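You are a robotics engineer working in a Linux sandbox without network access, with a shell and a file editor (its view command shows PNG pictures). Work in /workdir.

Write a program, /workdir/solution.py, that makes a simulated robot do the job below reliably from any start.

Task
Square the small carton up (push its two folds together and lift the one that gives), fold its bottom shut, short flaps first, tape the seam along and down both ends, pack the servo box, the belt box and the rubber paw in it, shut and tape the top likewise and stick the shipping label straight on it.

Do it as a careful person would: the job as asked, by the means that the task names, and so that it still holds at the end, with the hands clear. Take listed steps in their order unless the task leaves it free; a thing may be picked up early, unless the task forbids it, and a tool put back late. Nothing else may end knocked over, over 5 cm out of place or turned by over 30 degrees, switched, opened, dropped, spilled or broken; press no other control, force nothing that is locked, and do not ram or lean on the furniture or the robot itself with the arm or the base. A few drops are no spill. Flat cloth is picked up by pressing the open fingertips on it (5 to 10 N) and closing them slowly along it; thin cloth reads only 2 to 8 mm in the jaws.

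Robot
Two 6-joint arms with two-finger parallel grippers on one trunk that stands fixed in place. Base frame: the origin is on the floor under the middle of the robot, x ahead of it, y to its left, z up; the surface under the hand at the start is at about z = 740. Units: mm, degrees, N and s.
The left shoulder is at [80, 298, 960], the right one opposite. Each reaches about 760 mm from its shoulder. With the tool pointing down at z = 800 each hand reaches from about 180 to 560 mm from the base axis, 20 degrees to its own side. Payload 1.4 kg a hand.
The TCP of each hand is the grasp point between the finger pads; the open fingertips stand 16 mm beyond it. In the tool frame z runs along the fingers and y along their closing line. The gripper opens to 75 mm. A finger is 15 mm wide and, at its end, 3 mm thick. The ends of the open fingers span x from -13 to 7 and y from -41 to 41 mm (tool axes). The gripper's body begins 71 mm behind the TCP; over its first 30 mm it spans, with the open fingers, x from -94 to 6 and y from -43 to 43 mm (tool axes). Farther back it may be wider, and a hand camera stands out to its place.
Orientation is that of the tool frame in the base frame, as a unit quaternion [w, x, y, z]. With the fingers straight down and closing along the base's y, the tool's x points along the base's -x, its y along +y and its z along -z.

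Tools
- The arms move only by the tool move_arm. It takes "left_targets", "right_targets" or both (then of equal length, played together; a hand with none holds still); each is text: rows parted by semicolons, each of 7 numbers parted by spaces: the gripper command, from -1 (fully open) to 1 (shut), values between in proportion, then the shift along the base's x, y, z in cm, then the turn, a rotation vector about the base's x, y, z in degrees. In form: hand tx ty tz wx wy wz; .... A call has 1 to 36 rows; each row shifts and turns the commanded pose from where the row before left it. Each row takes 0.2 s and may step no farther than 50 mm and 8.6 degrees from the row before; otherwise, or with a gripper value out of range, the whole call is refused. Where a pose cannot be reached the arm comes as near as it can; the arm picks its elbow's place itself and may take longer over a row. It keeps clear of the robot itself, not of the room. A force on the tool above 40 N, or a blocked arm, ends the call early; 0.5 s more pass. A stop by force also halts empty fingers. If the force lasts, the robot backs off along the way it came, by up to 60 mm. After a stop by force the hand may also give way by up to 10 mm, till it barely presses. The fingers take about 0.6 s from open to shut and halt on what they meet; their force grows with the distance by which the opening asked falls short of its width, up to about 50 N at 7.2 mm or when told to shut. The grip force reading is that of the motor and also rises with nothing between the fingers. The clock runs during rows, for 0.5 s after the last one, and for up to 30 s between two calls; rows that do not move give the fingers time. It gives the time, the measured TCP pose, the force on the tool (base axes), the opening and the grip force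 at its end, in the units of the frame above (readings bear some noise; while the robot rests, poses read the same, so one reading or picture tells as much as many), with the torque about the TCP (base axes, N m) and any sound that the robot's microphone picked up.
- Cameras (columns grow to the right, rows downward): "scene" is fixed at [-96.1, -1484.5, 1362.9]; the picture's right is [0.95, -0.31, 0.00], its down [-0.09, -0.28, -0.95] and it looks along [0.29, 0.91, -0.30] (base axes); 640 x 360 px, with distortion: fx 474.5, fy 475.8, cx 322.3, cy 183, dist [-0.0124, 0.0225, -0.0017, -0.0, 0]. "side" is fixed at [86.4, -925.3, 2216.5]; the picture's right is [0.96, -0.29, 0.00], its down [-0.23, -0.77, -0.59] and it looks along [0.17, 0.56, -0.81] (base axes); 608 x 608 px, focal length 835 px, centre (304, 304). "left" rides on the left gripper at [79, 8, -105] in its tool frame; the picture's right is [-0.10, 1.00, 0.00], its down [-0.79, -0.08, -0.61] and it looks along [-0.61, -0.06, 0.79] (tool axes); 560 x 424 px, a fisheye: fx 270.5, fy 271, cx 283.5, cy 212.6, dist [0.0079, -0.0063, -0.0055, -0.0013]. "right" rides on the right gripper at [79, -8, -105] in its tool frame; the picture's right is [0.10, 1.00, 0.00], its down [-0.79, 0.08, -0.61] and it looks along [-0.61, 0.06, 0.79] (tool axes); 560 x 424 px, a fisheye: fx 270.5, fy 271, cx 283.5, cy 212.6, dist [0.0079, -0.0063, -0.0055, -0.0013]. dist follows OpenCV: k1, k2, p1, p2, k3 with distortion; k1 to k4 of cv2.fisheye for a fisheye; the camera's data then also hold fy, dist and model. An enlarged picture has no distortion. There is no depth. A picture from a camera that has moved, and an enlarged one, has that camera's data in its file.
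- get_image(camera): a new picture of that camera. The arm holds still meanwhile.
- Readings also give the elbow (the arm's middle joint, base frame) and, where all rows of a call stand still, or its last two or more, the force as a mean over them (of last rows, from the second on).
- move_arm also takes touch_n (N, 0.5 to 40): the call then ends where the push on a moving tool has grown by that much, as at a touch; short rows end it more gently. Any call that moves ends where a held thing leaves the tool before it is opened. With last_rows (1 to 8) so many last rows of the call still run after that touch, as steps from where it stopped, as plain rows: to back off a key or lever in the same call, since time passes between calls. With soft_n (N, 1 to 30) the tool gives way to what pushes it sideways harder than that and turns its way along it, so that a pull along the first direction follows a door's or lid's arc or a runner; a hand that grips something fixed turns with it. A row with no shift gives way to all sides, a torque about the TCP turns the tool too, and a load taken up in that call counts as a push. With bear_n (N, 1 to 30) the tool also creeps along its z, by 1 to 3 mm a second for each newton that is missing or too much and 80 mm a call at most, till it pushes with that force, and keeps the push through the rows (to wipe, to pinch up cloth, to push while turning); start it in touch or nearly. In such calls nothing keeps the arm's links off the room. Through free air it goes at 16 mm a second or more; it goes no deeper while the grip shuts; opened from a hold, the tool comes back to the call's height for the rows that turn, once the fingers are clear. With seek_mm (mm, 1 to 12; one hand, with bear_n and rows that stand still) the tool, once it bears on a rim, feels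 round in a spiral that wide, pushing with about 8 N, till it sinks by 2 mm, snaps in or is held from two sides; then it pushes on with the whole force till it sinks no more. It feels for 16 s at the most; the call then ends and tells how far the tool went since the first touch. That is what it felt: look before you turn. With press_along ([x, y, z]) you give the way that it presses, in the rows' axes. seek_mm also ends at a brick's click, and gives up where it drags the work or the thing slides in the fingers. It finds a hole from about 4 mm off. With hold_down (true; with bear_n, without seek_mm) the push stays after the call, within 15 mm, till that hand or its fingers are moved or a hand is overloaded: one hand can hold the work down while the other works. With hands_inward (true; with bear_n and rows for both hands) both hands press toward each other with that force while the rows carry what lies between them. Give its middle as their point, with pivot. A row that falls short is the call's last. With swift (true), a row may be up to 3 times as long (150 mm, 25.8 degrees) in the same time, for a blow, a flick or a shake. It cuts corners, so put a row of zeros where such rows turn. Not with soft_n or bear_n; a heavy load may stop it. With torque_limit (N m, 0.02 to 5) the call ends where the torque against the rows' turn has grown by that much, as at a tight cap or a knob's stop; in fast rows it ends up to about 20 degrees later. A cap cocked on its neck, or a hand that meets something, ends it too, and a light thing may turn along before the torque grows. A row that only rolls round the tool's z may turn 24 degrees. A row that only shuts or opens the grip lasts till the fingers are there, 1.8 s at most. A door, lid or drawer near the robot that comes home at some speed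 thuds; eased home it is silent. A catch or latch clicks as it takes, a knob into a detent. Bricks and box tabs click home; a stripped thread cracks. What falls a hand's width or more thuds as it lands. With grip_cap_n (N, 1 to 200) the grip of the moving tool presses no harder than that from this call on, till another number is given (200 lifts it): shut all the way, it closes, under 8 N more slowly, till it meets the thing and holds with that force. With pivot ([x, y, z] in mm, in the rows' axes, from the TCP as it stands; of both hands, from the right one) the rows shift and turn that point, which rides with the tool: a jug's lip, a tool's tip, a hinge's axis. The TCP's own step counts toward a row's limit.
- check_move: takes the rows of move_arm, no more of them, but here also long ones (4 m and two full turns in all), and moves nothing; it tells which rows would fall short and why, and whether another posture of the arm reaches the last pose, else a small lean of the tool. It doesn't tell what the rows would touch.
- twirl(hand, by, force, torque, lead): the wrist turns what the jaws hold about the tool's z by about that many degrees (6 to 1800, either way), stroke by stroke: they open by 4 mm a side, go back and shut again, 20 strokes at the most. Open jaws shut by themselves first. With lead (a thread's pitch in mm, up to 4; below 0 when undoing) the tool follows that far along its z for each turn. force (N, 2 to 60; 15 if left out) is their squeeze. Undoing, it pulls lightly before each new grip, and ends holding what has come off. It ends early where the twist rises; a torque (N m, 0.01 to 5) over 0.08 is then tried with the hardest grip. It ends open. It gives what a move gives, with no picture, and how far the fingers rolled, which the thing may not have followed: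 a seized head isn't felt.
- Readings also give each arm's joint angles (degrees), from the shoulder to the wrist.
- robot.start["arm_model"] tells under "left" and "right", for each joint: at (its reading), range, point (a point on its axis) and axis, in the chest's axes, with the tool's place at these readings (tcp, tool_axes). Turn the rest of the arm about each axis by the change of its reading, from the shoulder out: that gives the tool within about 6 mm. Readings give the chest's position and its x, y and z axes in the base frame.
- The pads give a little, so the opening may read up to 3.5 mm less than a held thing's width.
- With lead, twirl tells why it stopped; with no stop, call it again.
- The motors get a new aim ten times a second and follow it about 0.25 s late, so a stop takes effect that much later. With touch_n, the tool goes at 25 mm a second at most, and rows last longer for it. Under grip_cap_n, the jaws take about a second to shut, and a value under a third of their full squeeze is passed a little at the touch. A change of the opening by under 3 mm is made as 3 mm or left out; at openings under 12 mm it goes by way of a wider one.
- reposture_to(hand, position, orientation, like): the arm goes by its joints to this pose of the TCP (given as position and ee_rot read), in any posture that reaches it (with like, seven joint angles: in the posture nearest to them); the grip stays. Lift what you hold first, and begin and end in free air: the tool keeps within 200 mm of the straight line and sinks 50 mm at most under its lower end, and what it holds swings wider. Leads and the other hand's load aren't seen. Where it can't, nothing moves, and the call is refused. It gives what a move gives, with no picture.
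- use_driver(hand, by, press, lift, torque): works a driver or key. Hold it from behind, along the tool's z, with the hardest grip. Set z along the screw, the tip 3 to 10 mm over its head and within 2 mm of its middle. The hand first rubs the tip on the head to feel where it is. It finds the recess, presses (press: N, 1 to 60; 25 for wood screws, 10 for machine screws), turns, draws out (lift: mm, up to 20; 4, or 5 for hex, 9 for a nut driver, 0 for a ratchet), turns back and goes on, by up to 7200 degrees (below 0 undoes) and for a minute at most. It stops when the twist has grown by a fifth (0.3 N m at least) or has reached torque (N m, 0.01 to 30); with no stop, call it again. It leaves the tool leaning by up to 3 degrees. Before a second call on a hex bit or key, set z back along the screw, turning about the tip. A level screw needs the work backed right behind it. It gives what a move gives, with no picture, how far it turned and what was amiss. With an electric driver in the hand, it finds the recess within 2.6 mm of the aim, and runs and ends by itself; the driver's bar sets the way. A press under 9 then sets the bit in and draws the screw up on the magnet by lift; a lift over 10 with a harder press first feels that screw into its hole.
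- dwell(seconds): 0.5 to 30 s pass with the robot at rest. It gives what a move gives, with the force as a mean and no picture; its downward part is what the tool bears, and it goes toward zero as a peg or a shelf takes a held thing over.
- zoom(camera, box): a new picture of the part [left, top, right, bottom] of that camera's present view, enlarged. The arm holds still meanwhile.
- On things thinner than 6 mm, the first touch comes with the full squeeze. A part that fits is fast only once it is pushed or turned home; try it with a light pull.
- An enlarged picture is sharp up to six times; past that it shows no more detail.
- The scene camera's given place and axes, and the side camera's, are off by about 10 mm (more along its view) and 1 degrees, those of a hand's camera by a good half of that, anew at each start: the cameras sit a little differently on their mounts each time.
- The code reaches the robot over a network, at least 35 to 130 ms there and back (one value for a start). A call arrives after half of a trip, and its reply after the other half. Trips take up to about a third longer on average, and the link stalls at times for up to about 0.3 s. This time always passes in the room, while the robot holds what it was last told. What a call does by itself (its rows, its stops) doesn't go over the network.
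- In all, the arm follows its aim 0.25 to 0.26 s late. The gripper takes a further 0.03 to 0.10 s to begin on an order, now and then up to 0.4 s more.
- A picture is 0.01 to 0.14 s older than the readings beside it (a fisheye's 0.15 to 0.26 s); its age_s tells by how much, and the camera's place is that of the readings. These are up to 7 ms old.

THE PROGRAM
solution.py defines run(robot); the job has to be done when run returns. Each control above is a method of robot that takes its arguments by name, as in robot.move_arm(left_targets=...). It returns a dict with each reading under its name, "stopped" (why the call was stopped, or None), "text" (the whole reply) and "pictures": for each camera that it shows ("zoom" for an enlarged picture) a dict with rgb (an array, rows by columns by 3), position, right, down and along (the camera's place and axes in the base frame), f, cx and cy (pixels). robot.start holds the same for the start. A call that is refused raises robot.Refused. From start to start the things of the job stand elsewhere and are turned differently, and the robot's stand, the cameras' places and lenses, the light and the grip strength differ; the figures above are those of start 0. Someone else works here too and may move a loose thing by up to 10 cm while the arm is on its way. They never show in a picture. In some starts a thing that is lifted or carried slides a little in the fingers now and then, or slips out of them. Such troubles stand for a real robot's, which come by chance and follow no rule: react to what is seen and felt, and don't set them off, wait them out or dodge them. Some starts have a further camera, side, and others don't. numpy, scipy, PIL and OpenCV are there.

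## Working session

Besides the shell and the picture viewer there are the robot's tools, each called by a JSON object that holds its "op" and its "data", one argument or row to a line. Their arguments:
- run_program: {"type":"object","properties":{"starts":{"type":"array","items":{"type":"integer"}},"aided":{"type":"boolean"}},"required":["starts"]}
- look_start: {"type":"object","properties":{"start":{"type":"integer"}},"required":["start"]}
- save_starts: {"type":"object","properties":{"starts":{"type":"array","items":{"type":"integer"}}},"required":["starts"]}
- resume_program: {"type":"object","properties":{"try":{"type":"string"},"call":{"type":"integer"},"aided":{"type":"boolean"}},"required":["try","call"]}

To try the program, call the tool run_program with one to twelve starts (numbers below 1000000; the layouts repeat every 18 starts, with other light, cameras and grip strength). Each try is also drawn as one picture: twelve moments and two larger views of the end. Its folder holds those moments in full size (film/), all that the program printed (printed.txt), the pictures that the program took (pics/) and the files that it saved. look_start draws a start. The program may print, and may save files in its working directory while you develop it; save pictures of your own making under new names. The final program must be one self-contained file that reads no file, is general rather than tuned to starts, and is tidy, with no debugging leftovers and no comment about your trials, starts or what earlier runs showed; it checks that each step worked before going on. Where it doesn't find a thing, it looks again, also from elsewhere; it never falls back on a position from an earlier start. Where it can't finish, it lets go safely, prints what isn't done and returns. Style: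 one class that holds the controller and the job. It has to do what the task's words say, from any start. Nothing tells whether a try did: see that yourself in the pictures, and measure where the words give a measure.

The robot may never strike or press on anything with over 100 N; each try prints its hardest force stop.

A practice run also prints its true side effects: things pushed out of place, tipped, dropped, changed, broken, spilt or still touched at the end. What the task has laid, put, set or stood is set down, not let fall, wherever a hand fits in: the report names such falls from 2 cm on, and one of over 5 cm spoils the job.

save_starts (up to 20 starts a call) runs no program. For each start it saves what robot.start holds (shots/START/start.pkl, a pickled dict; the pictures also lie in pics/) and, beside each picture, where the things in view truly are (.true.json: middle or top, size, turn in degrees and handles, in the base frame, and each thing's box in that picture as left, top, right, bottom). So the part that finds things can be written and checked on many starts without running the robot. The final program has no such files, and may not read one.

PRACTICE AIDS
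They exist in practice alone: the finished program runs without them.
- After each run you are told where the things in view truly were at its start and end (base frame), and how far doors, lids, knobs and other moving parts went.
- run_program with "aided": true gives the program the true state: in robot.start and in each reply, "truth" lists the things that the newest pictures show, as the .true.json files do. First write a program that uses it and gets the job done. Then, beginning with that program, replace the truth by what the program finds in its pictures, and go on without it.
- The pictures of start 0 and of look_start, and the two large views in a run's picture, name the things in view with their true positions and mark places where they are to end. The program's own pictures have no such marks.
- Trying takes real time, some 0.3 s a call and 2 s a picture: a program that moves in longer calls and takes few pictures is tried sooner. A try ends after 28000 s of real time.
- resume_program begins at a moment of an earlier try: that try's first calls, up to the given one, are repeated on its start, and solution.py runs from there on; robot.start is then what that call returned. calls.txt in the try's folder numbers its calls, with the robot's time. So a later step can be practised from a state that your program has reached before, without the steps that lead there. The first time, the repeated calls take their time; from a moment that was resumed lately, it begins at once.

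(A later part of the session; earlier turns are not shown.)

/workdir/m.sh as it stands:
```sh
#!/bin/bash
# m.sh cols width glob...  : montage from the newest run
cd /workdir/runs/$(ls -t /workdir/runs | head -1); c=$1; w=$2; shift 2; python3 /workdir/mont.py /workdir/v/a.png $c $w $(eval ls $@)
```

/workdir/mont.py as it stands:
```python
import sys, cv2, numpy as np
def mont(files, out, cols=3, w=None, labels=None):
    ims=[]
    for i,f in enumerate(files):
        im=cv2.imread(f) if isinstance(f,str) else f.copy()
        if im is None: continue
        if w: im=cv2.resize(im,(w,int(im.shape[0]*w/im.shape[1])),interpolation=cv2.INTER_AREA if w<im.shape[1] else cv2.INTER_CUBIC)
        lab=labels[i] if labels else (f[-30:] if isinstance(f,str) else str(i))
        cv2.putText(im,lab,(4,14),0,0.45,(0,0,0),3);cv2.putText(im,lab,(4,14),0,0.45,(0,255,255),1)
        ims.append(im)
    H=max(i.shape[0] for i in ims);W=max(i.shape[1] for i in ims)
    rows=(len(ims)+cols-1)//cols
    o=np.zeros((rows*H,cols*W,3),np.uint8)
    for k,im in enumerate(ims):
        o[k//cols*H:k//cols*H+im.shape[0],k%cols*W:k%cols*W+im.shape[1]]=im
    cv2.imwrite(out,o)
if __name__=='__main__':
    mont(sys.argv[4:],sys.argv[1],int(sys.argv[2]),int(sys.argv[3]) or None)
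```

```bash
cd /workdir && cat lib.py
```

```text
import numpy as np, json, time, pickle, cv2
from scipy.spatial.transform import Rotation as Rot
np.set_printoptions(precision=1, suppress=True, linewidth=200)
def V(*a): return np.array(a, float)
def unit(v): v=np.asarray(v,float); return v/np.linalg.norm(v)
def rot(axis, deg): return Rot.from_rotvec(unit(axis)*np.radians(deg)).as_matrix()
def Rz(d): return rot((0,0,1),d)
def Ry(d): return rot((0,1,0),d)
def Rx(d): return rot((1,0,0),d)
def q2R(q): return Rot.from_quat([q[1],q[2],q[3],q[0]]).as_matrix()
def rv(R): return np.degrees(Rot.from_matrix(R).as_rotvec())
def fromrv(v): return Rot.from_rotvec(np.radians(v)).as_matrix()
DOWN=np.diag([-1.,1,-1])
def frame(z,x):
    z=unit(z); x=unit(np.asarray(x,float)-z*np.dot(x,z)); return np.column_stack([x,np.cross(z,x),z])
class Kin:
    def __init__(s,model,chest=(0,0,960)):
        idx=[0,1,3,4,5,6]
        s.at=np.array(model['at'])[idx]; s.rng=np.array(model['range'])[idx]
        s.pt=np.array(model['point'])[idx]+chest; s.ax=np.array([unit(model['axis'][i]) for i in idx])
        s.tcp=np.array(model['tcp'])+chest; u,_,v=np.linalg.svd(np.array(model['tool_axes']).T); s.R=u@v
    def fk(s,q,full=False):
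        R=np.eye(3); t=np.zeros(3); P=[];A=[]
        for i in range(6):
            p=R@s.pt[i]+t; a=R@s.ax[i]; P.append(p);A.append(a)
            M=Rot.from_rotvec(a*np.radians(q[i]-s.at[i])).as_matrix()
            R=M@R; t=M@(t-p)+p
        if full: return R@s.tcp+t, R@s.R, np.array(P), np.array(A)
        return R@s.tcp+t, R@s.R
    def ik(s,p,R,q0=None):
        q=np.array(s.at if q0 is None else q0,float)
        for it in range(60):
            pc,Rc,P,A=s.fk(q,True)
            e=np.r_[p-pc,Rot.from_matrix(R@Rc.T).as_rotvec()*200]
            if np.abs(e).max()<0.05: break
            J=np.vstack([np.cross(A,pc-P).T,A.T*200])
            d=np.degrees(np.linalg.solve(J.T@J+25*np.eye(6),J.T@e)); d*=min(1,20/np.abs(d).max())
            q=q+d
        return q,np.abs(e).max(),np.minimum(q-s.rng[:,0],s.rng[:,1]-q).min()
class Dev:
    def __init__(s,robot,cal=0):
        s.K=Calib()
        if cal in CAL: s.K.x={h:np.array(x) for h,x in CAL[cal].items()}
        s.r=robot; s.last=robot.start; s.log=[]; s.truth={}
        if 'right_position' not in s.last: s.last=robot.dwell(seconds=0.5)
        s.cmd={h:s.pose(h) for h in ('left','right')}
        if CMD0: s.cmd={h:s.K.true(h,np.array(c[0]),Rot.from_matrix(c[1]).as_matrix()) for h,c in CMD0.items()}
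        s.g={h:float(np.clip(1-2*s.last[h+'_width']/75,-1,1)) for h in ('left','right')}
        for h in s.g:
            if s.last[h+'_finger_force']>8: s.g[h]=1.0
        s.n=0
        s.upd(robot.start)
    def upd(s,r):
        for t in r.get('truth') or []: s.truth[t['name'].replace('small carton ','')]=t
    def pose(s,h): return s.K.true(h,np.array(s.last[h+'_position'],float), q2R(s.last[h+'_ee_rot']))
    def tip(s,h): p,R=s.pose(h); return p+16*R[:,2]
    def settle(s,h,p,R,n=2,tag=''):
        for _ in range(n):
            a,B=s.pose(h); c,D=s.cmd[h]; s.go(h,c+(p-a),R@B.T@D,tag=tag)
    def q(s,h): return np.array(s.last[h+'_joint angles'])[[0,1,3,4,5,6]]
    def show(s,tag='',hs=('left','right')):
        r=s.last; o=f"{tag} t={r['time']}"
        for h in hs:
            p,R=s.pose(h); c=s.cmd[h]
            o+=f" | {h[0]} p{p} e{p-c[0]} er{rv(R@c[1].T)} F{np.array(r[h+'_wrist_force'])} w{r[h+'_width']}"
        if r['stopped']: o+=' STOP '+str(r['stopped'])
        for k in r:
            if 'sound' in k or 'hear' in k or 'micro' in k: o+=f' {k}:{r[k]}'
        print(o)
    def brief(s,hs=('left','right')):
        print('    ',*[f"{h[0]} tip{np.round(s.tip(h)).astype(int)} e{np.round(s.pose(h)[0]-s.cmd[h][0]).astype(int)} F{np.round(s.last[h+'_wrist_force']).astype(int)}" for h in hs])
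    def sync(s,h): s.cmd[h]=s.pose(h)
    def path(s,L=None,R=None,v=40,w=8,tag='',**kw):
        """waypoints (p,R,g) per hand, same count; None entries keep."""
        hs={h:x for h,x in (('left',L),('right',R)) if x is not None}
        n=len(next(iter(hs.values()))); rows={h:[] for h in hs}
        cur={h:(s.cmd[h][0],s.cmd[h][1],s.g[h]) for h in hs}
        for i in range(n):
            tg={}
            for h in hs:
                wp=list(hs[h][i])+[None]*2
                tg[h]=tuple(cur[h][k] if wp[k] is None else wp[k] for k in range(3))
            m=max(1,*[int(np.ceil(max(np.linalg.norm(tg[h][0]-cur[h][0])/v,np.linalg.norm(rv(tg[h][1]@cur[h][1].T))/w)-1e-6)) for h in hs])
            for h in hs:
                d=(tg[h][0]-cur[h][0])/m; a=rv(tg[h][1]@cur[h][1].T)/m
                rows[h]+=[(tg[h][2],d,a)]*m
                cur[h]=tg[h]
        N=len(next(iter(rows.values())))
        for h in hs:
            p,Rm=s.cmd[h]
            for j,(g,d,a) in enumerate(rows[h]):
                p=p+d; Rm=fromrv(a)@Rm; q,m=ik(h,p,Rm)
                if m<-0.5: raise RuntimeError(f'unreachable {tag} {h} row {j}/{N} p={p} q={q} m={m:.1f}')
        for k in range(0,N,36):
            args={}
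            for h in hs:
                p,Rm=s.cmd[h]; a0,B0=s.K.read(h,p,Rm); txt=[]
                for g,d,a in rows[h][k:k+36]:
                    p=p+d; Rm=fromrv(a)@Rm; a1,B1=s.K.read(h,p,Rm)
                    txt.append('%.3f %.4f %.4f %.4f %.4f %.4f %.4f'%(g,*((a1-a0)/10),*rv(B1@B0.T))); a0,B0=a1,B1
                args[h+'_targets']=';'.join(txt)
            s.last=s.r.move_arm(**args,**kw); s.n+=1
            for h in hs:
                p,Rm=s.cmd[h]
                for g,d,a in rows[h][k:k+36]: p=p+d; Rm=fromrv(a)@Rm; s.g[h]=g
                s.cmd[h]=(p,Rm)
            with open('log.pkl','ab') as f: pickle.dump((tag,{h:s.K.read(h,*s.cmd[h]) for h in s.cmd},{k:v for k,v in s.last.items() if k not in ('pictures','truth')}),f)
            if 'out of reach' in s.last['text']:
                s.last['stopped']=s.last['stopped'] or [l for l in s.last['text'].split('\n') if 'out of reach' in l][0]
            if s.last['stopped']:
                s.show(tag,hs)
                for h in hs: s.sync(h)
                if 'out of reach' in s.last['text']: raise SystemExit
                return s.last
        if tag: s.show(tag,hs)
        return s.last
    def jpath(s,L=None,R=None,v=45,w=8,**kw):
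        hs={h:x for h,x in (('left',L),('right',R)) if x is not None}; out={h:[] for h in hs}
        cur={h:(ik(h,*s.cmd[h])[0],s.g[h]) for h in hs}
        for i in range(len(next(iter(hs.values())))):
            tg={}
            for h in hs:
                wp=hs[h][i]
                if wp is None: tg[h]=cur[h]; continue
                q,m=ik(h,wp[0],wp[1]); assert m>-0.5,(h,wp[0],q,m)
                tg[h]=(q,cur[h][1] if len(wp)<3 or wp[2] is None else wp[2])
            n=1
            while True:
                P={h:[fk(h,cur[h][0]+(tg[h][0]-cur[h][0])*k/n)[:2] for k in range(n+1)] for h in hs}
                if all(np.linalg.norm(a[0]-b[0])<v and np.linalg.norm(rv(a[1]@b[1].T))<w for h in hs for a,b in zip(P[h],P[h][1:])): break
                n+=1
            for h in hs: out[h]+=[(*x,tg[h][1]) for x in P[h][1:]]
            cur=tg
        return s.path(L=out.get('left'),R=out.get('right'),v=v,w=w,**kw)
    def go(s,h,p=None,R=None,g=None,**kw):
        p=None if p is None else np.array(p,float)
        return s.path(**{h[0].upper():[(p,R,g)]},**kw)
    def by(s,h,d,**kw): return s.go(h,s.cmd[h][0]+d,**kw)
    def grip(s,h,g,**kw): return s.path(**{h[0].upper():[(None,None,g)]},**kw)
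    def wait(s,t=0.5,tag=''):
        s.last=s.r.dwell(seconds=t); s.n+=1
        if tag: s.show(tag)
    def pic(s,cam,name=None):
        r=s.r.get_image(camera=cam); s.upd(r); s.n+=1; p=r['pictures'][cam]; s.save(p,name,r); return p
    def save(s,p,name,r):
        if name:
            cv2.imwrite(name+'.png',p['rgb'][:,:,::-1])
            pickle.dump(dict(pic=p,read={k:v for k,v in s.last.items() if k not in('pictures','truth')},truth=r.get('truth')),open(name+'.pkl','wb'))
    def zoom(s,cam,box,name=None):
        W,H={'scene':(640,360),'side':(608,608)}.get(cam,(560,424)); b=np.array(box,float)
        b[[0,2]]+=max(0,-b[0])-max(0,b[2]-W); b[[1,3]]+=max(0,-b[1])-max(0,b[3]-H); box=np.clip(b,0,[W,H,W,H])
        r=s.r.zoom(camera=cam,box=[int(b) for b in box]); s.upd(r); s.n+=1; p=r['pictures']['zoom']; s.save(p,name,r); return p
    def angles(s,tag=''):
        T=s.truth; g=lambda k: T[k]['now'] if k in T else '?'; c=T.get('small carton',{})
        print(tag,'walls L/R/B',g('left wall'),g('right wall'),g('back wall'),*[f"| {e[0]} LRFB "+' '.join(str(g(f'{w} {e} flap')) for w in ('left','right','front','back')) for e in ('bottom','top')],'|',c.get('centre'),c.get('yaw'),c.get('tilt'),'call',s.n)

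TIP=16
def tipto(p,R): return np.asarray(p,float)-TIP*R[:,2]
class Frame:
    def __init__(s,o,yaw): s.o=np.array(o,float); s.R=Rz(yaw)
    def p(s,*a): return s.o+s.R@np.array(a,float)
    def d(s,*a): return s.R@np.array(a,float)
    def inv(s,p): return s.R.T@(np.asarray(p)-s.o)
def sind(a): return np.sin(np.radians(a))
def cosd(a): return np.cos(np.radians(a))
L1,L2,OFF,D4,D6,DX=264.0,252.25,13.76,74.0,166.3,44.0
QR=np.array([[-148,173],[-88,118],[2,175],[-88,88],[2,178],[-118,118.]])
def ik(h,p,R):
    """analytic IK -> (q, margin deg)"""
    sg=1 if h=='right' else -1
    w=np.asarray(p,float)-D6*R[:,2]-DX*R[:,0]-V(60,-300*sg,960)
    yaw=np.arctan2(w[1],w[0]); er=V(np.cos(yaw),np.sin(yaw),0); et=V(-er[1],er[0],0); z=R[:,2]
    pitch=np.degrees(np.arctan2(z@er,z[2]))%360
    u=sind(pitch)*er+cosd(pitch)*V(0,0,1)
    w1=w-D4*u; r=w1@er-20; hh=w1[2]; dd=np.hypot(r,hh)
    c=(dd*dd-L1*L1-L2*L2)/(2*L1*L2); over=max(0,abs(c)-1); e=np.degrees(np.arccos(np.clip(c,-1,1)))
    q2=np.degrees(np.arctan2(r,hh)-np.arctan2(L2*sind(e),L1+L2*cosd(e))); q3=e+OFF
    q4=pitch-q2-q3; s5=np.degrees(np.arcsin(np.clip(z@et,-1,1)))
    a5=np.cross(u,et)
    q6=np.degrees(np.arctan2(np.cross(-a5,R[:,0])@z,-a5@R[:,0]))
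    q=V(sg*np.degrees(yaw),q2,q3,q4,90-sg*s5,sg*q6)
    m=np.minimum(q-QR[:,0],QR[:,1]-q); m[2]=min(m[2],e-8)
    return q,m.min()-over*500

def lean(R,h,p,deg):
    """tilt the tool so that it points further away from its arm's base"""
    e=unit(V(p[0]-60,p[1]-(300 if h=='left' else -300),0))
    return rot(np.cross(e,V(0,0,1)),deg)@R
class Cam:
    def __init__(s,pic):
        s.p=np.array(pic['position'],float); u,_,v=np.linalg.svd(np.column_stack([pic['right'],pic['down'],pic['along']])); s.R=u@v
        s.f=np.array([pic['f'],pic.get('fy',pic['f'])],float); s.c=np.array([pic['cx'],pic['cy']],float)
        s.model=pic.get('model'); s.k=np.array(pic.get('dist',[0]*5),float); s.rgb=pic.get('rgb')
    def pix(s,X):
        X=np.atleast_2d(X)
        if s.model=='fisheye':
            r=np.hypot(X[:,0],X[:,1])+1e-9; t=np.arctan2(r,X[:,2]); t2=t*t; k=s.k
            u=X[:,:2]*(t*(1+t2*(k[0]+t2*(k[1]+t2*(k[2]+t2*k[3]))))/r)[:,None]
        else:
            u=X[:,:2]/X[:,2:]
            if s.model=='radial':
                x,y=u.T; r2=x*x+y*y; k=s.k; g=1+r2*(k[0]+r2*(k[1]+r2*k[4]))
                u=np.column_stack([x*g+2*k[2]*x*y+k[3]*(r2+2*x*x),y*g+k[2]*(r2+2*y*y)+2*k[3]*x*y])
        return u*s.f+s.c
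    def proj(s,P): return s.pix((np.atleast_2d(P)-s.p)@s.R)
    def bearing(s,uv):
        u=(np.atleast_2d(uv)-s.c)/s.f
        if s.model=='fisheye':
            rd=np.hypot(*u.T)+1e-9; t=rd.copy(); k=s.k
            for _ in range(8): t2=t*t; t=rd/(1+t2*(k[0]+t2*(k[1]+t2*(k[2]+t2*k[3]))))
            return np.column_stack([u*(np.sin(t)/rd)[:,None],np.cos(t)])
        if s.model=='radial': u=cv2.undistortPoints(u.reshape(-1,1,2),np.eye(3),s.k).reshape(-1,2)
        X=np.column_stack([u,np.ones(len(u))]); return X/np.linalg.norm(X,axis=1)[:,None]
    def ray(s,uv): return s.bearing(uv)@s.R.T
    def onz(s,uv,z):
        d=s.ray(uv); return s.p+d*((z-s.p[2])/d[:,2])[:,None]
    def ortho(s,o,ex,ey,nx,ny):
        i,j=np.meshgrid(np.arange(nx),np.arange(ny)); P=np.asarray(o)+i.reshape(-1,1)*np.asarray(ex)+j.reshape(-1,1)*np.asarray(ey)
        uv=s.proj(P).astype(np.float32).reshape(ny,nx,2); return cv2.remap(s.rgb,uv[...,0],uv[...,1],cv2.INTER_CUBIC)
def fk(h,q):
    sg=1 if h=='right' else -1; Z=V(0,0,1)
    er=V(cosd(sg*q[0]),sind(sg*q[0]),0); et=V(-er[1],er[0],0); arm=lambda a: sind(a)*er+cosd(a)*Z
    P0=V(60,-300*sg,960); P1=P0+20*er; P2=P1+L1*arm(q[1]); P3=P2+L2*arm(q[1]+q[2]-OFF); u=arm(q[1]+q[2]+q[3]); P4=P3+D4*u
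    a5=np.cross(u,et); s5=sg*(90-q[4]); z=cosd(s5)*u+sind(s5)*et; x=-a5*cosd(sg*q[5])-np.cross(z,a5)*sind(sg*q[5])
    return P4+D6*z+DX*x,np.column_stack([x,np.cross(z,x),z]),np.array([P0,P1,P2,P3,P4,P4]),np.array([sg*Z,et,et,et,-sg*a5,sg*z])
SAG=np.array([0,0.04,0.12,0.35,1.0,0])
def sag(h,q):
    p,R,P,A=fk(h,q)
    ms=[(1.0,(P[1]+P[2])/2,1),(1.0,(P[2]+P[3])/2,2),(0.4,P[3],3),(0.35,P[4],4),(0.8,p+R@V(-44,0,-100),5)]
    return SAG*np.array([sum(m*9.81e-3*np.cross(x-P[j],V(0,0,-1))@A[j] for m,x,k in ms if k>=j) for j in range(6)])
class Calib:
    def __init__(s): s.x={h:np.zeros(12) for h in ('left','right')}
    def true(s,h,p,R):
        q=ik(h,p,R)[0]; a,B=fk(h,q)[:2]; c,D=fk(h,q+s.x[h][:6]+sag(h,q))[:2]
        return c+(p-a),D@B.T@R
    def read(s,h,p,R):
        a,B=p,R
        for _ in range(2):
            c,D=s.true(h,a,B); a=a+(p-c); B=R@D.T@B
        return a,B
    def campose(s,h,p,R,cp,cR):
        P,Q=s.true(h,p,R); x=s.x[h]
        return P+Q@(R.T@(cp-p)+x[6:9]),Q@fromrv(x[9:])@R.T@cR
    def cam(s,h,pic,read):
        c=Cam(pic); c.h=h; c.raw=(np.array(read[h+'_position'],float),q2R(read[h+'_ee_rot']),c.p,c.R); c.p,c.R=s.campose(h,*c.raw); return c
    def tracks(s,cams):
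        sift=cv2.SIFT_create(2000,contrastThreshold=0.012); F=[]
        for c in cams:
            k,de=sift.detectAndCompute(cv2.cvtColor(c.rgb,cv2.COLOR_RGB2GRAY),None); uv=np.array([p.pt for p in k])-0.25
            b=c.bearing(uv); ok=b[:,2]>0.45
            F.append((uv[ok],np.sqrt(de/de.sum(1,keepdims=True))[ok],b[ok]))
        par={}
        def find(a):
            while par.setdefault(a,a)!=a: a=par[a]
            return a
        for i in range(len(cams)):
            for j in range(i):
                U,W=F[i][2]@cams[i].R.T,F[j][2]@cams[j].R.T; t=unit(cams[i].p-cams[j].p)
                S=F[i][1]@F[j][1].T; S[np.abs(np.cross(t,U)@W.T)>0.15]=0
                b=S.argmax(1); a=np.arange(len(b)); best=S[a,b]; mutual=S.argmax(0)[b]==a; S[a,b]=0
                ok=mutual&(1-best<0.6*(1-S.max(1)))&(np.linalg.norm(F[i][0]-F[j][0][b],axis=1)>3)
                a,b=a[ok],b[ok]
                if len(a)<12: continue
                u,v=F[i][2][a],F[j][2][b]
                E,inl=cv2.findEssentialMat(u[:,:2]/u[:,2:],v[:,:2]/v[:,2:],np.eye(3),cv2.RANSAC,0.999,1.0/270)
                if E is None or inl.sum()<12: continue
                for x,y in zip(a[inl.ravel()>0],b[inl.ravel()>0]): par[find((i,x))]=find((j,y))
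        T={}
        for a in list(par): T.setdefault(find(a),[]).append(a)
        return [[(i,F[i][0][k]) for i,k in t] for t in T.values() if len({i for i,k in t})==len(t)]
    def solve(s,cams,T=None,table=True):
        T=T or s.tracks(cams); n=len(cams); hs=('left','right')
        ci=np.array([i for t in T for i,_ in t]); pi=np.array([k for k,t in enumerate(T) for _ in t]); UV=np.array([uv for t in T for _,uv in t])
        B=np.zeros((len(UV),3))
        for i,c in enumerate(cams): B[ci==i]=c.bearing(UV[ci==i])
        prior=1/np.r_[[1.5]*6,[4,4,6],[0.35]*3]**2; slack=1/np.r_[[0.6]*3,[np.radians(0.09)]*3]**2; m=len(T); noise=0.4
        for it,scale in enumerate([15]*3+[6]*3+[2.5]*3+[1.0]*9):
            R=np.array([c.R for c in cams]); p=np.array([c.p for c in cams])
            if it%3==0 and it<12:
                d=np.einsum('nij,nj->ni',R[ci],B); Q=np.eye(3)-d[:,:,None]*d[:,None,:]
                A=np.zeros((m,3,3)); b=np.zeros((m,3)); np.add.at(A,pi,Q); np.add.at(b,pi,np.einsum('nij,nj->ni',Q,p[ci]))
                X=np.linalg.solve(A+1e-9*np.eye(3),b[...,None])[...,0]
                dist=np.linalg.norm(X[pi]-p[ci],axis=1); good=np.ones(m,bool)
                good[pi[(((X[pi]-p[ci])*d).sum(1)<0.95*dist)|(dist<120)|(dist>4000)]]=False
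            dv=X[pi]-p[ci]; Y=np.einsum('ni,nij->nj',dv,R[ci]); r=cams[0].pix(Y)-cams[0].pix(B)
            Jy=np.stack([(cams[0].pix(Y+e*1e-3)-cams[0].pix(Y))/1e-3 for e in np.eye(3)],2)
            JX=np.einsum('nak,njk->naj',Jy,R[ci]); Jc=np.concatenate([-JX,np.cross(JX,dv[:,None,:])],2)
            w=good[pi]/(1+(r**2).sum(1)/scale**2)/max(noise,scale/3)**2
            U=np.zeros((n,6,6)); gc=np.zeros((n,6)); H=np.zeros((m,3,3)); gx=np.zeros((m,3))
            np.add.at(U,ci,np.einsum('n,nai,naj->nij',w,Jc,Jc)); np.add.at(gc,ci,np.einsum('n,nai,na->ni',w,Jc,r))
            np.add.at(H,pi,np.einsum('n,nai,naj->nij',w,JX,JX)); np.add.at(gx,pi,np.einsum('n,nai,na->ni',w,JX,r))
            H=H*(1+1e-4*np.eye(3))+1e-7*np.eye(3)
            if table and it>=12:
                if it==12:
                    sure=good&(np.linalg.inv(H)[:,2,2]<1.5**2); lv=np.arange(728,752,0.25)
                    near=np.exp(-0.5*((X[sure,2][:,None]-lv)/1.5)**2).sum(0); level=lv[near.argmax()]; flat=sure&(np.abs(X[:,2]-level)<3); s.level=level,flat.sum()
                H[flat,2,2]+=0.25; gx[flat,2]+=0.25*(X[flat,2]-740)
            Hi=np.linalg.inv(H); W=np.zeros((n,6,m,3)); W[ci,:,pi,:]=np.einsum('n,nai,naj->nij',w,Jc,JX)
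            WH=np.einsum('aikj,kjl->aikl',W,Hi).reshape(6*n,-1); W=W.reshape(6*n,-1)
            S=np.zeros((6*n+24,6*n+24)); g=np.zeros(6*n+24); S[:6*n,:6*n]=-WH@W.T; g[:6*n]=gc.ravel()-WH@gx.ravel()
            for i,c in enumerate(cams):
                S[6*i:6*i+6,6*i:6*i+6]+=U[i]; mp,mR=s.campose(c.h,*c.raw); _,Rt,P,A=fk(c.h,ik(c.h,*c.raw[:2])[0]); k=6*n+12*hs.index(c.h)
                J=np.zeros((6,6*n+24)); J[:,6*i:6*i+6]=np.eye(6)
                J[:,k:k+6]=-np.radians(np.vstack([np.cross(A,mp-P).T,A.T])); J[:3,k+6:k+9]=-Rt; J[3:,k+9:k+12]=-np.radians(Rt)
                S+=J.T@(slack[:,None]*J); g+=J.T@(slack*np.r_[c.p-mp,np.radians(rv(c.R@mR.T))])
            S[6*n:,6*n:]+=np.diag(np.tile(prior,2)); g[6*n:]+=np.tile(prior,2)*np.r_[s.x['left'],s.x['right']]
            dc=-np.linalg.solve(S,g); X=X-np.einsum('kij,kj->ki',Hi,gx+(W.T@dc[:6*n]).reshape(-1,3))
            for i,c in enumerate(cams): c.p=c.p+dc[6*i:6*i+3]; c.R=Rot.from_rotvec(dc[6*i+3:6*i+6]).as_matrix()@c.R
            for k,h in enumerate(hs): s.x[h]=s.x[h]+dc[6*n+12*k:6*n+12*k+12]
        e=np.hypot(*r.T); s.X=X; s.sure=good&(Hi[:,2,2]<2); s.cov=np.linalg.inv(S)[6*n:,6*n:]
        s.count=np.bincount(ci[(e<1)&good[pi]],minlength=n)
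        return T

CAL={0:{'left': [0.6,0.4,-0.9,1.2,2.55,-0.78,5.71,-0.04,-11.0,-0.31,0.05,0.11], 'right': [0.36,0.1,-0.7,0.45,0.27,1.67,0.71,4.0,-4.0,-0.41,-0.24,0.0]}}

KP=np.array([80,80,80,11.5,11.5,11.5])
def loaded(h,p,R,F,at=None,M=(0,0,0)):
    """command pose that makes the tool at (p,R) exert force F (N) at point `at`"""
    q=ik(h,p,R)[0]; a,B,P,A=fk(h,q); at=p if at is None else at
    tau=np.cross(A,at-P)@np.asarray(F,float)/1000+A@np.asarray(M,float)
    c,D=fk(h,q+np.degrees(tau/KP))[:2]
    return c+(p-a),D@B.T@R
class Tool:
    """a point of a hand, driven in a local frame with a force feed-forward"""
    def __init__(s,d,h,C,R,off,g): s.d=d; s.h=h; s.C=C; s.R=R; s.off=np.array(off,float); s.g=g; s.bias=np.zeros(3)
    def wp(s,x,y,z,F=(0,0,0),R=None,g=None):
        R=s.R if R is None else R; P=s.C.p(x,y,z); s.aim=V(x,y,z)
        return (*loaded(s.h,P+s.C.d(*s.bias)-R@s.off,R,s.C.d(*F),P),s.g if g is None else g)
    def go(s,*a,F=(0,0,0),R=None,g=None,**kw): return s.d.path(**{s.h[0].upper():[s.wp(*a,F,R,g)]},**kw)
    def at(s): p,R=s.d.pose(s.h); return s.C.inv(p+R@s.off)
    def F(s): return s.C.R.T@np.array(s.d.last[s.h+'_wrist_force'])
    def servo(s,a,b,n,axes=(0,0,1),gain=0.8,say=False):
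        for k in range(n):
            s.go(*(np.array(a,float)+(np.array(b,float)-a)*(k+1)/n),v=10); e=s.aim-s.at(); s.bias+=gain*e*np.array(axes)
            if say: print('     ',s.at(),s.bias)
def lowfinger(R): return V(0,-np.sign(R[2,1])*39,16)
def body(d):
    """frame of the standing carton from truth: x along x_c, origin on the table under its middle"""
    T=d.truth; P=lambda k: np.array(T[k]['centre'],float); t=T['small carton']
    if 'back wall' in T: c=(np.array(t['centre'])+P('back wall'))/2
    else: c=np.array(t['centre'])+Rz(t['yaw'])@V(0,76,0)
    return Frame((c[0]-2,c[1],740),t['yaw'])
Z=V(0,0,1)
def best(h,p,z,y,prefer=None):
    """tool frame with axis z and closing line near y, whichever way round suits the arm"""
    z=unit(z); y=unit(y-z*np.dot(y,z)); Rs=[np.column_stack([np.cross(k*y,z),k*y,z]) for k in (1,-1)]
    if prefer is not None: return max(Rs,key=lambda R:R[:,0]@prefer)
    return max(Rs,key=lambda R:ik(h,p-16*R[:,2],R)[1])
def within(h,P,R,off=(0,0,16),F=(0,0,0),margin=4):
    for a in range(0,40,1):
        Q=lean(R,h,P,a); p=P-Q@np.array(off,float)
        if ik(h,p,Q)[1]>0:
            c=loaded(h,p,Q,F,P)
            if ik(h,*c)[1]>margin: return c
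    raise RuntimeError(f'no lean reaches {h} {P} {ik(h,P-R@np.array(off,float),R)}')
class Follow:
    """tips follow points; what the soft arm lags behind is added to the next aim"""
    def __init__(s,d,off=(0,0,16),gain=0.7): s.d=d; s.off=np.array(off,float); s.bias={'left':np.zeros(3),'right':np.zeros(3)}; s.gain=gain; s.err={}
    def step(s,W,gain=None,v=12,**kw):
        s.d.path(**{h[0].upper():[(*within(h,P+s.bias[h],R,s.off,F),None)] for h,(P,R,F) in W.items()},v=v,**kw)
        for h,(P,R,F) in W.items():
            p,Q=s.d.pose(h); s.err[h]=P-p-Q@s.off; b=s.bias[h]+(s.gain if gain is None else gain)*s.err[h]; s.bias[h]=b*min(1,30/(np.linalg.norm(b)+1e-9))
    def say(s): print('     ',*[f"{h[0]} err{s.err[h]} bias{s.bias[h]} F{np.round(s.d.last[h+'_wrist_force']).astype(int)}" for h in s.err])
def mid(d,plan):
    """middle of the standing carton from truth"""
    if 'DRY' in globals() or not d.last['text']: return plan
    T=d.truth; t=T['small carton']; a=T['left wall']['now']; o=np.array(t['centre'])+Rz(t['yaw'])@V(76*cosd(a),76*sind(a),0)
    return Frame((o[0]-2,o[1],740),t['yaw']+(a-90)/2)
def fold(d,B,long,angles,look=None,tag='',zh=169,back=(),hold=0):
    U={'left':B.d(0,-1,0),'right':B.d(0,1,0)} if long else {'left':B.d(1,0,0),'right':B.d(-1,0,0)}
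    half,zh,M,r=(76,zh+4,0.4,56) if long else (111,zh,0.3,48)
    side=B.d(1,0,0) if long else B.d(0,1,0)
    def wp(h,a,r=r,n=2):
        beta={'left':35,'right':-10} if long else {h:np.interp(a,[0,100],[15,6]) for h in U}
        u=U[h]; N=cosd(a)*u-sind(a)*Z; P=B.p(0,0,zh)-half*u+r*(sind(a)*u+cosd(a)*Z)-n*N-(0 if long else 42-beta[h]*1.3)*side
        out=np.interp(a,[0,80,120,150,175],[8,16,11,2,-7]) if not long else np.interp(a,[0,80],[0,12] if h=='left' else [20,42])
        R=best(h,P,-Z+np.tan(np.radians(out))*u+np.tan(np.radians(beta[h]))*side,u,-side if h=='left' or not long else side*SR)
        return P,R,N*M*1000/r*np.interp(a,[0,13,50,90,120,160],[0,0.9,1,0.85,0.65,0.7])
    up=lambda h,z: (*within(h,wp(h,-22)[0]+z*Z,wp(h,-22)[1]),1)
    d.jpath(L=[up('left',45)],R=[up('right',45)]); f=Follow(d,gain=0.5)
    for a in angles:
        f.step({h:wp(h,a) for h in U})
        if look and a>=(15 if long else 140): look(f'{tag}{a}'); f.say()
    if hold: d.wait(hold)
    for a in back:
        f.bias={h:f.bias[h]*0.5 for h in U}; f.step({h:(*wp(h,a,n=12)[:2],0*Z) for h in U},gain=0)
    d.path(**{h[0].upper():[within(h,wp(h,back[-1])[0]+z*Z-U[h]*o,wp(h,back[-1])[1]) for z,o in ((25,15),(45,45))] for h in U},v=15)
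SR=-1

RO=V(143,-45,29); COM=V(15,-5,26); GW=5.0
class Gun:
    def __init__(s,d,tau=15,x=-70,flip=1):
        s.d=d; s.GP=V(x,-15,20); s.Rg=frame(V(sind(tau),0,-cosd(tau)),V(1 if flip else -1,0,0)); s.bias=np.zeros(3); s.rb=np.zeros(3)
    def Q(s,t,lam): return rot(np.cross(Z,t),lam)@np.column_stack([-Z,-t,np.cross(Z,t)])
    def wp(s,P,Q,F=(0,0,0),w=1):
        s.aim=(P,Q); Q=fromrv(s.rb)@Q; P=P+s.bias; W=V(0,0,GW*w)
        return (*loaded('right',P+Q@(s.GP-RO),Q@s.Rg,np.array(F)+W,P,np.cross(Q@(COM-RO),W)/1000),1)
    def now(s): p,R=s.d.pose('right'); Q=R@s.Rg.T; return p+Q@(RO-s.GP),Q
    def learn(s,gain=0.7,axes=np.eye(3)):
        P,Q=s.now(); s.err=s.aim[0]-P; s.er=rv(s.aim[1]@Q.T); s.bias=s.bias+gain*axes@s.err; s.rb=s.rb+gain*s.er
def extra(d):
    for l in d.last['text'].split('\n'):
        if l and not l.startswith(('left_','right_','time','chest')): print('      >',l[:200])
class Eye:
    def __init__(s,d): s.d=d; s.S=Cam(d.pic('scene')); s.T=Cam(d.pic('side')); s.seen=set(d.truth)
    def __call__(s,n,at,w=70,cam='scene',say=True):
        d=s.d; u=(s.S if cam=='scene' else s.T).proj(at)[0]; k=0.56 if cam=='scene' else 1; d.zoom(cam,[u[0]-w,u[1]-w*k,u[0]+w,u[1]+w*k],n)
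        if say: d.angles(n)
        for k,t in d.truth.items():
            if k not in s.seen and 'flap' not in k and 'wall' not in k: s.seen.add(k); print('   new',t)
```

{"op": "resume_program", "data": {
  "try": "043_start0",
  "call": 153,
  "aided": true
}}

```text
start 0: the program ran to its end; ended at 286 s after 41 calls; force stops 0; side effects: parcel back bottom is still touched; parcel front bottom is still touched; parcel gun is still touched; picture: runs/045_start0/film.png
truly, at the start (base frame, mm): small carton middle [419.0, -71.0, 742.0], turned -84.0 degrees; servo box middle [389.0, 236.0, 764.0], turned 114.0 degrees; small carton inside top [377.0, -75.0, 818.0], turned -84.0 degrees; belt box middle [294.0, 255.0, 761.0], turned 109.0 degrees; rubber paw middle [350.0, 333.0, 764.0], turned -69.0 degrees; shipping label middle [541.0, 209.0, 815.0], turned -98.0 degrees; order board middle [335.0, 271.0, 744.0], turned 111.0 degrees; small carton left bottom flap middle [334.0, -45.0, 748.0], turned to 0.0 degrees (shut 90.0, open 0.0); small carton front bottom flap middle [333.0, -80.0, 742.0], turned to 0.0 degrees (shut 90.0, open 0.0); small carton left wall middle [416.0, -36.0, 748.0], turned to 2.0 degrees (shut 90.0, open 0.0); small carton back bottom flap middle [348.0, -229.0, 751.0], turned to 0.0 degrees (shut 90.0, open 0.0); label feeder middle [567.0, 205.0, 777.0], turned -98.0 degrees; small carton right bottom flap middle [356.0, -264.0, 744.0], turned to -0.0 degrees (shut 90.0, open 0.0); small carton back wall middle [434.0, -221.0, 751.0], turned to 178.0 degrees (shut 90.0, open 0.0); small carton left top flap middle [498.0, -28.0, 748.0], turned to 0.0 degrees (shut 90.0, open 0.0); small carton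 front top flap middle [505.0, -63.0, 742.0], turned to 0.0 degrees (shut 90.0, open 0.0)
truly, at the end (base frame, mm): small carton middle [349.0, -96.0, 864.0], turned -58.0 degrees; servo box middle [389.0, 236.0, 764.0], turned 114.0 degrees; small carton inside top [414.0, -56.0, 906.0], turned -58.0 degrees; belt box middle [294.0, 255.0, 761.0], turned 109.0 degrees; rubber paw middle [350.0, 333.0, 764.0], turned -69.0 degrees; shipping label middle [541.0, 209.0, 815.0], turned -98.0 degrees; small carton left bottom flap middle [376.0, 3.0, 903.0], turned to 98.0 degrees (shut 90.0, open 0.0); small carton left wall middle [358.0, 36.0, 864.0], turned to 87.4 degrees (shut 90.0, open 0.0); small carton front bottom flap middle [382.0, -76.0, 911.0], turned to 90.5 degrees (shut 90.0, open 0.0); red tape gun middle [511.0, -228.0, 1009.0], turned 120.0 degrees; small carton back bottom flap middle [451.0, -41.0, 912.0], turned to 90.5 degrees (shut 90.0, open 0.0); small carton back wall middle [483.0, -21.0, 864.0], turned to 92.6 degrees (shut 90.0, open 0.0); small carton left top flap middle [358.0, 36.0, 781.0], turned to 0.0 degrees (shut 90.0, open 0.0); small carton right bottom flap middle [456.0, -121.0, 902.0], turned to 98.6 degrees (shut 90.0, open 0.0); small carton front top flap middle [353.0, -94.0, 777.0], turned to 7.2 degrees (shut 90.0, open 0.0); small carton back top flap middle [483.0, -21.0, 778.0], turned to 0.2 degrees (shut 90.0, open 0.0)
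truly, parts that move: small carton left bottom flap turns from 90 (shut) to 0 (open) degrees: 0 at the start, 0 to 98 on the way, 98 at the end; small carton front bottom flap turns from 90 (shut) to 0 (open) degrees: 0 at the start, 0 to 90.5 on the way, 90.5 at the end; small carton left wall turns from 90 (shut) to 0 (open) degrees: 2 at the start, 2 to 87.4 on the way, 87.4 at the end; small carton back bottom flap turns from 90 (shut) to 0 (open) degrees: 0 at the start, 0 to 90.5 on the way, 90.5 at the end; small carton right bottom flap turns from 90 (shut) to 0 (open) degrees: -0 at the start, -0 to 98.6 on the way, 98.6 at the end; small carton back wall turns from 90 (shut) to 0 (open) degrees: 178 at the start, 92.6 to 178 on the way, 92.6 at the end; small carton left top flap turns from 90 (shut) to 0 (open) degrees: 0 at the start, 0 to 0 on the way, 0 at the end; small carton front top flap turns from 90 (shut) to 0 (open) degrees: 0 at the start, 0 to 7.2 on the way, 7.2 at the end
      l err[ 0.8 -0.6  4.5] bias[ 8.3 -3.7  8.3] F[0 0 9]
     roller [ 91.8  -1.3 180.8] F [-0.1 -2.9  3.6] er [-0.2 -0.5 -0.3]
     roller [ 70.3  -2.  180.7] F [ 0.3 -0.3  4.6] er [ 1.4  0.1 -0. ]
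c40b walls L/R/B 87.4 ? 92.6 | b LRFB 98.0 98.6 90.5 90.5 | t LRFB 0.0 ? 7.0 0.4 | [349.0, -96.0, 864.0] -58.0 90 call 12
     roller [ 93.8  -3.9 181.3] F [-0.9 -0.7  4.6] er [ 0.  -0.6 -0. ]
     roller [ 67.8  -1.9 181.5] F [0.  0.7 5.7] er [ 0.5 -0.1 -0.1]
c15b walls L/R/B 87.4 ? 92.6 | b LRFB 98.0 98.6 90.5 90.5 | t LRFB 0.0 ? 7.1 0.2 | [349.0, -96.0, 863.0] -58.0 90 call 21
     roller [ 95.9  -3.  181.2] F [ 1.6 -0.   5.6] er [ 0.5 -0.7  0.2]
     roller [ 67.9   4.1 181.6] F [1.7 2.  5.5] er [-0.1  0.1 -0.3]
c-15b walls L/R/B 87.4 ? 92.6 | b LRFB 98.0 98.6 90.5 90.5 | t LRFB 0.0 ? 7.1 0.3 | [349.0, -96.0, 863.0] -58.0 90 call 30
     roller [102.    3.5 179.5] F [-0.4 -0.9  3.8] er [1.1 1.  0.4]
     roller [ 66.3  -2.6 179.8] F [3.6 2.3 5.5] er [-1.4 -1.8 -0. ]
c-42b walls L/R/B 87.4 ? 92.6 | b LRFB 98.0 98.6 90.5 90.5 | t LRFB 0.0 ? 7.2 0.2 | [349.0, -96.0, 863.0] -58.0 90 call 39
```

```bash
cd /workdir && ./m.sh 3 620 'c*.png' && ls runs/045_start0
```

```text
c-15a.pkl
c-15a.png
c-15b.pkl
c-15b.png
c-15c.pkl
c-15c.png
c-42a.pkl
c-42a.png
c-42b.pkl
c-42b.png
c-42c.pkl
c-42c.png
c15a.pkl
c15a.png
c15b.pkl
c15b.png
c15c.pkl
c15c.png
c40a.pkl
c40a.png
c40b.pkl
c40b.png
c40c.pkl
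c40c.png
calls.txt
film
film.png
log.pkl
pics
printed.txt
solution.py
```

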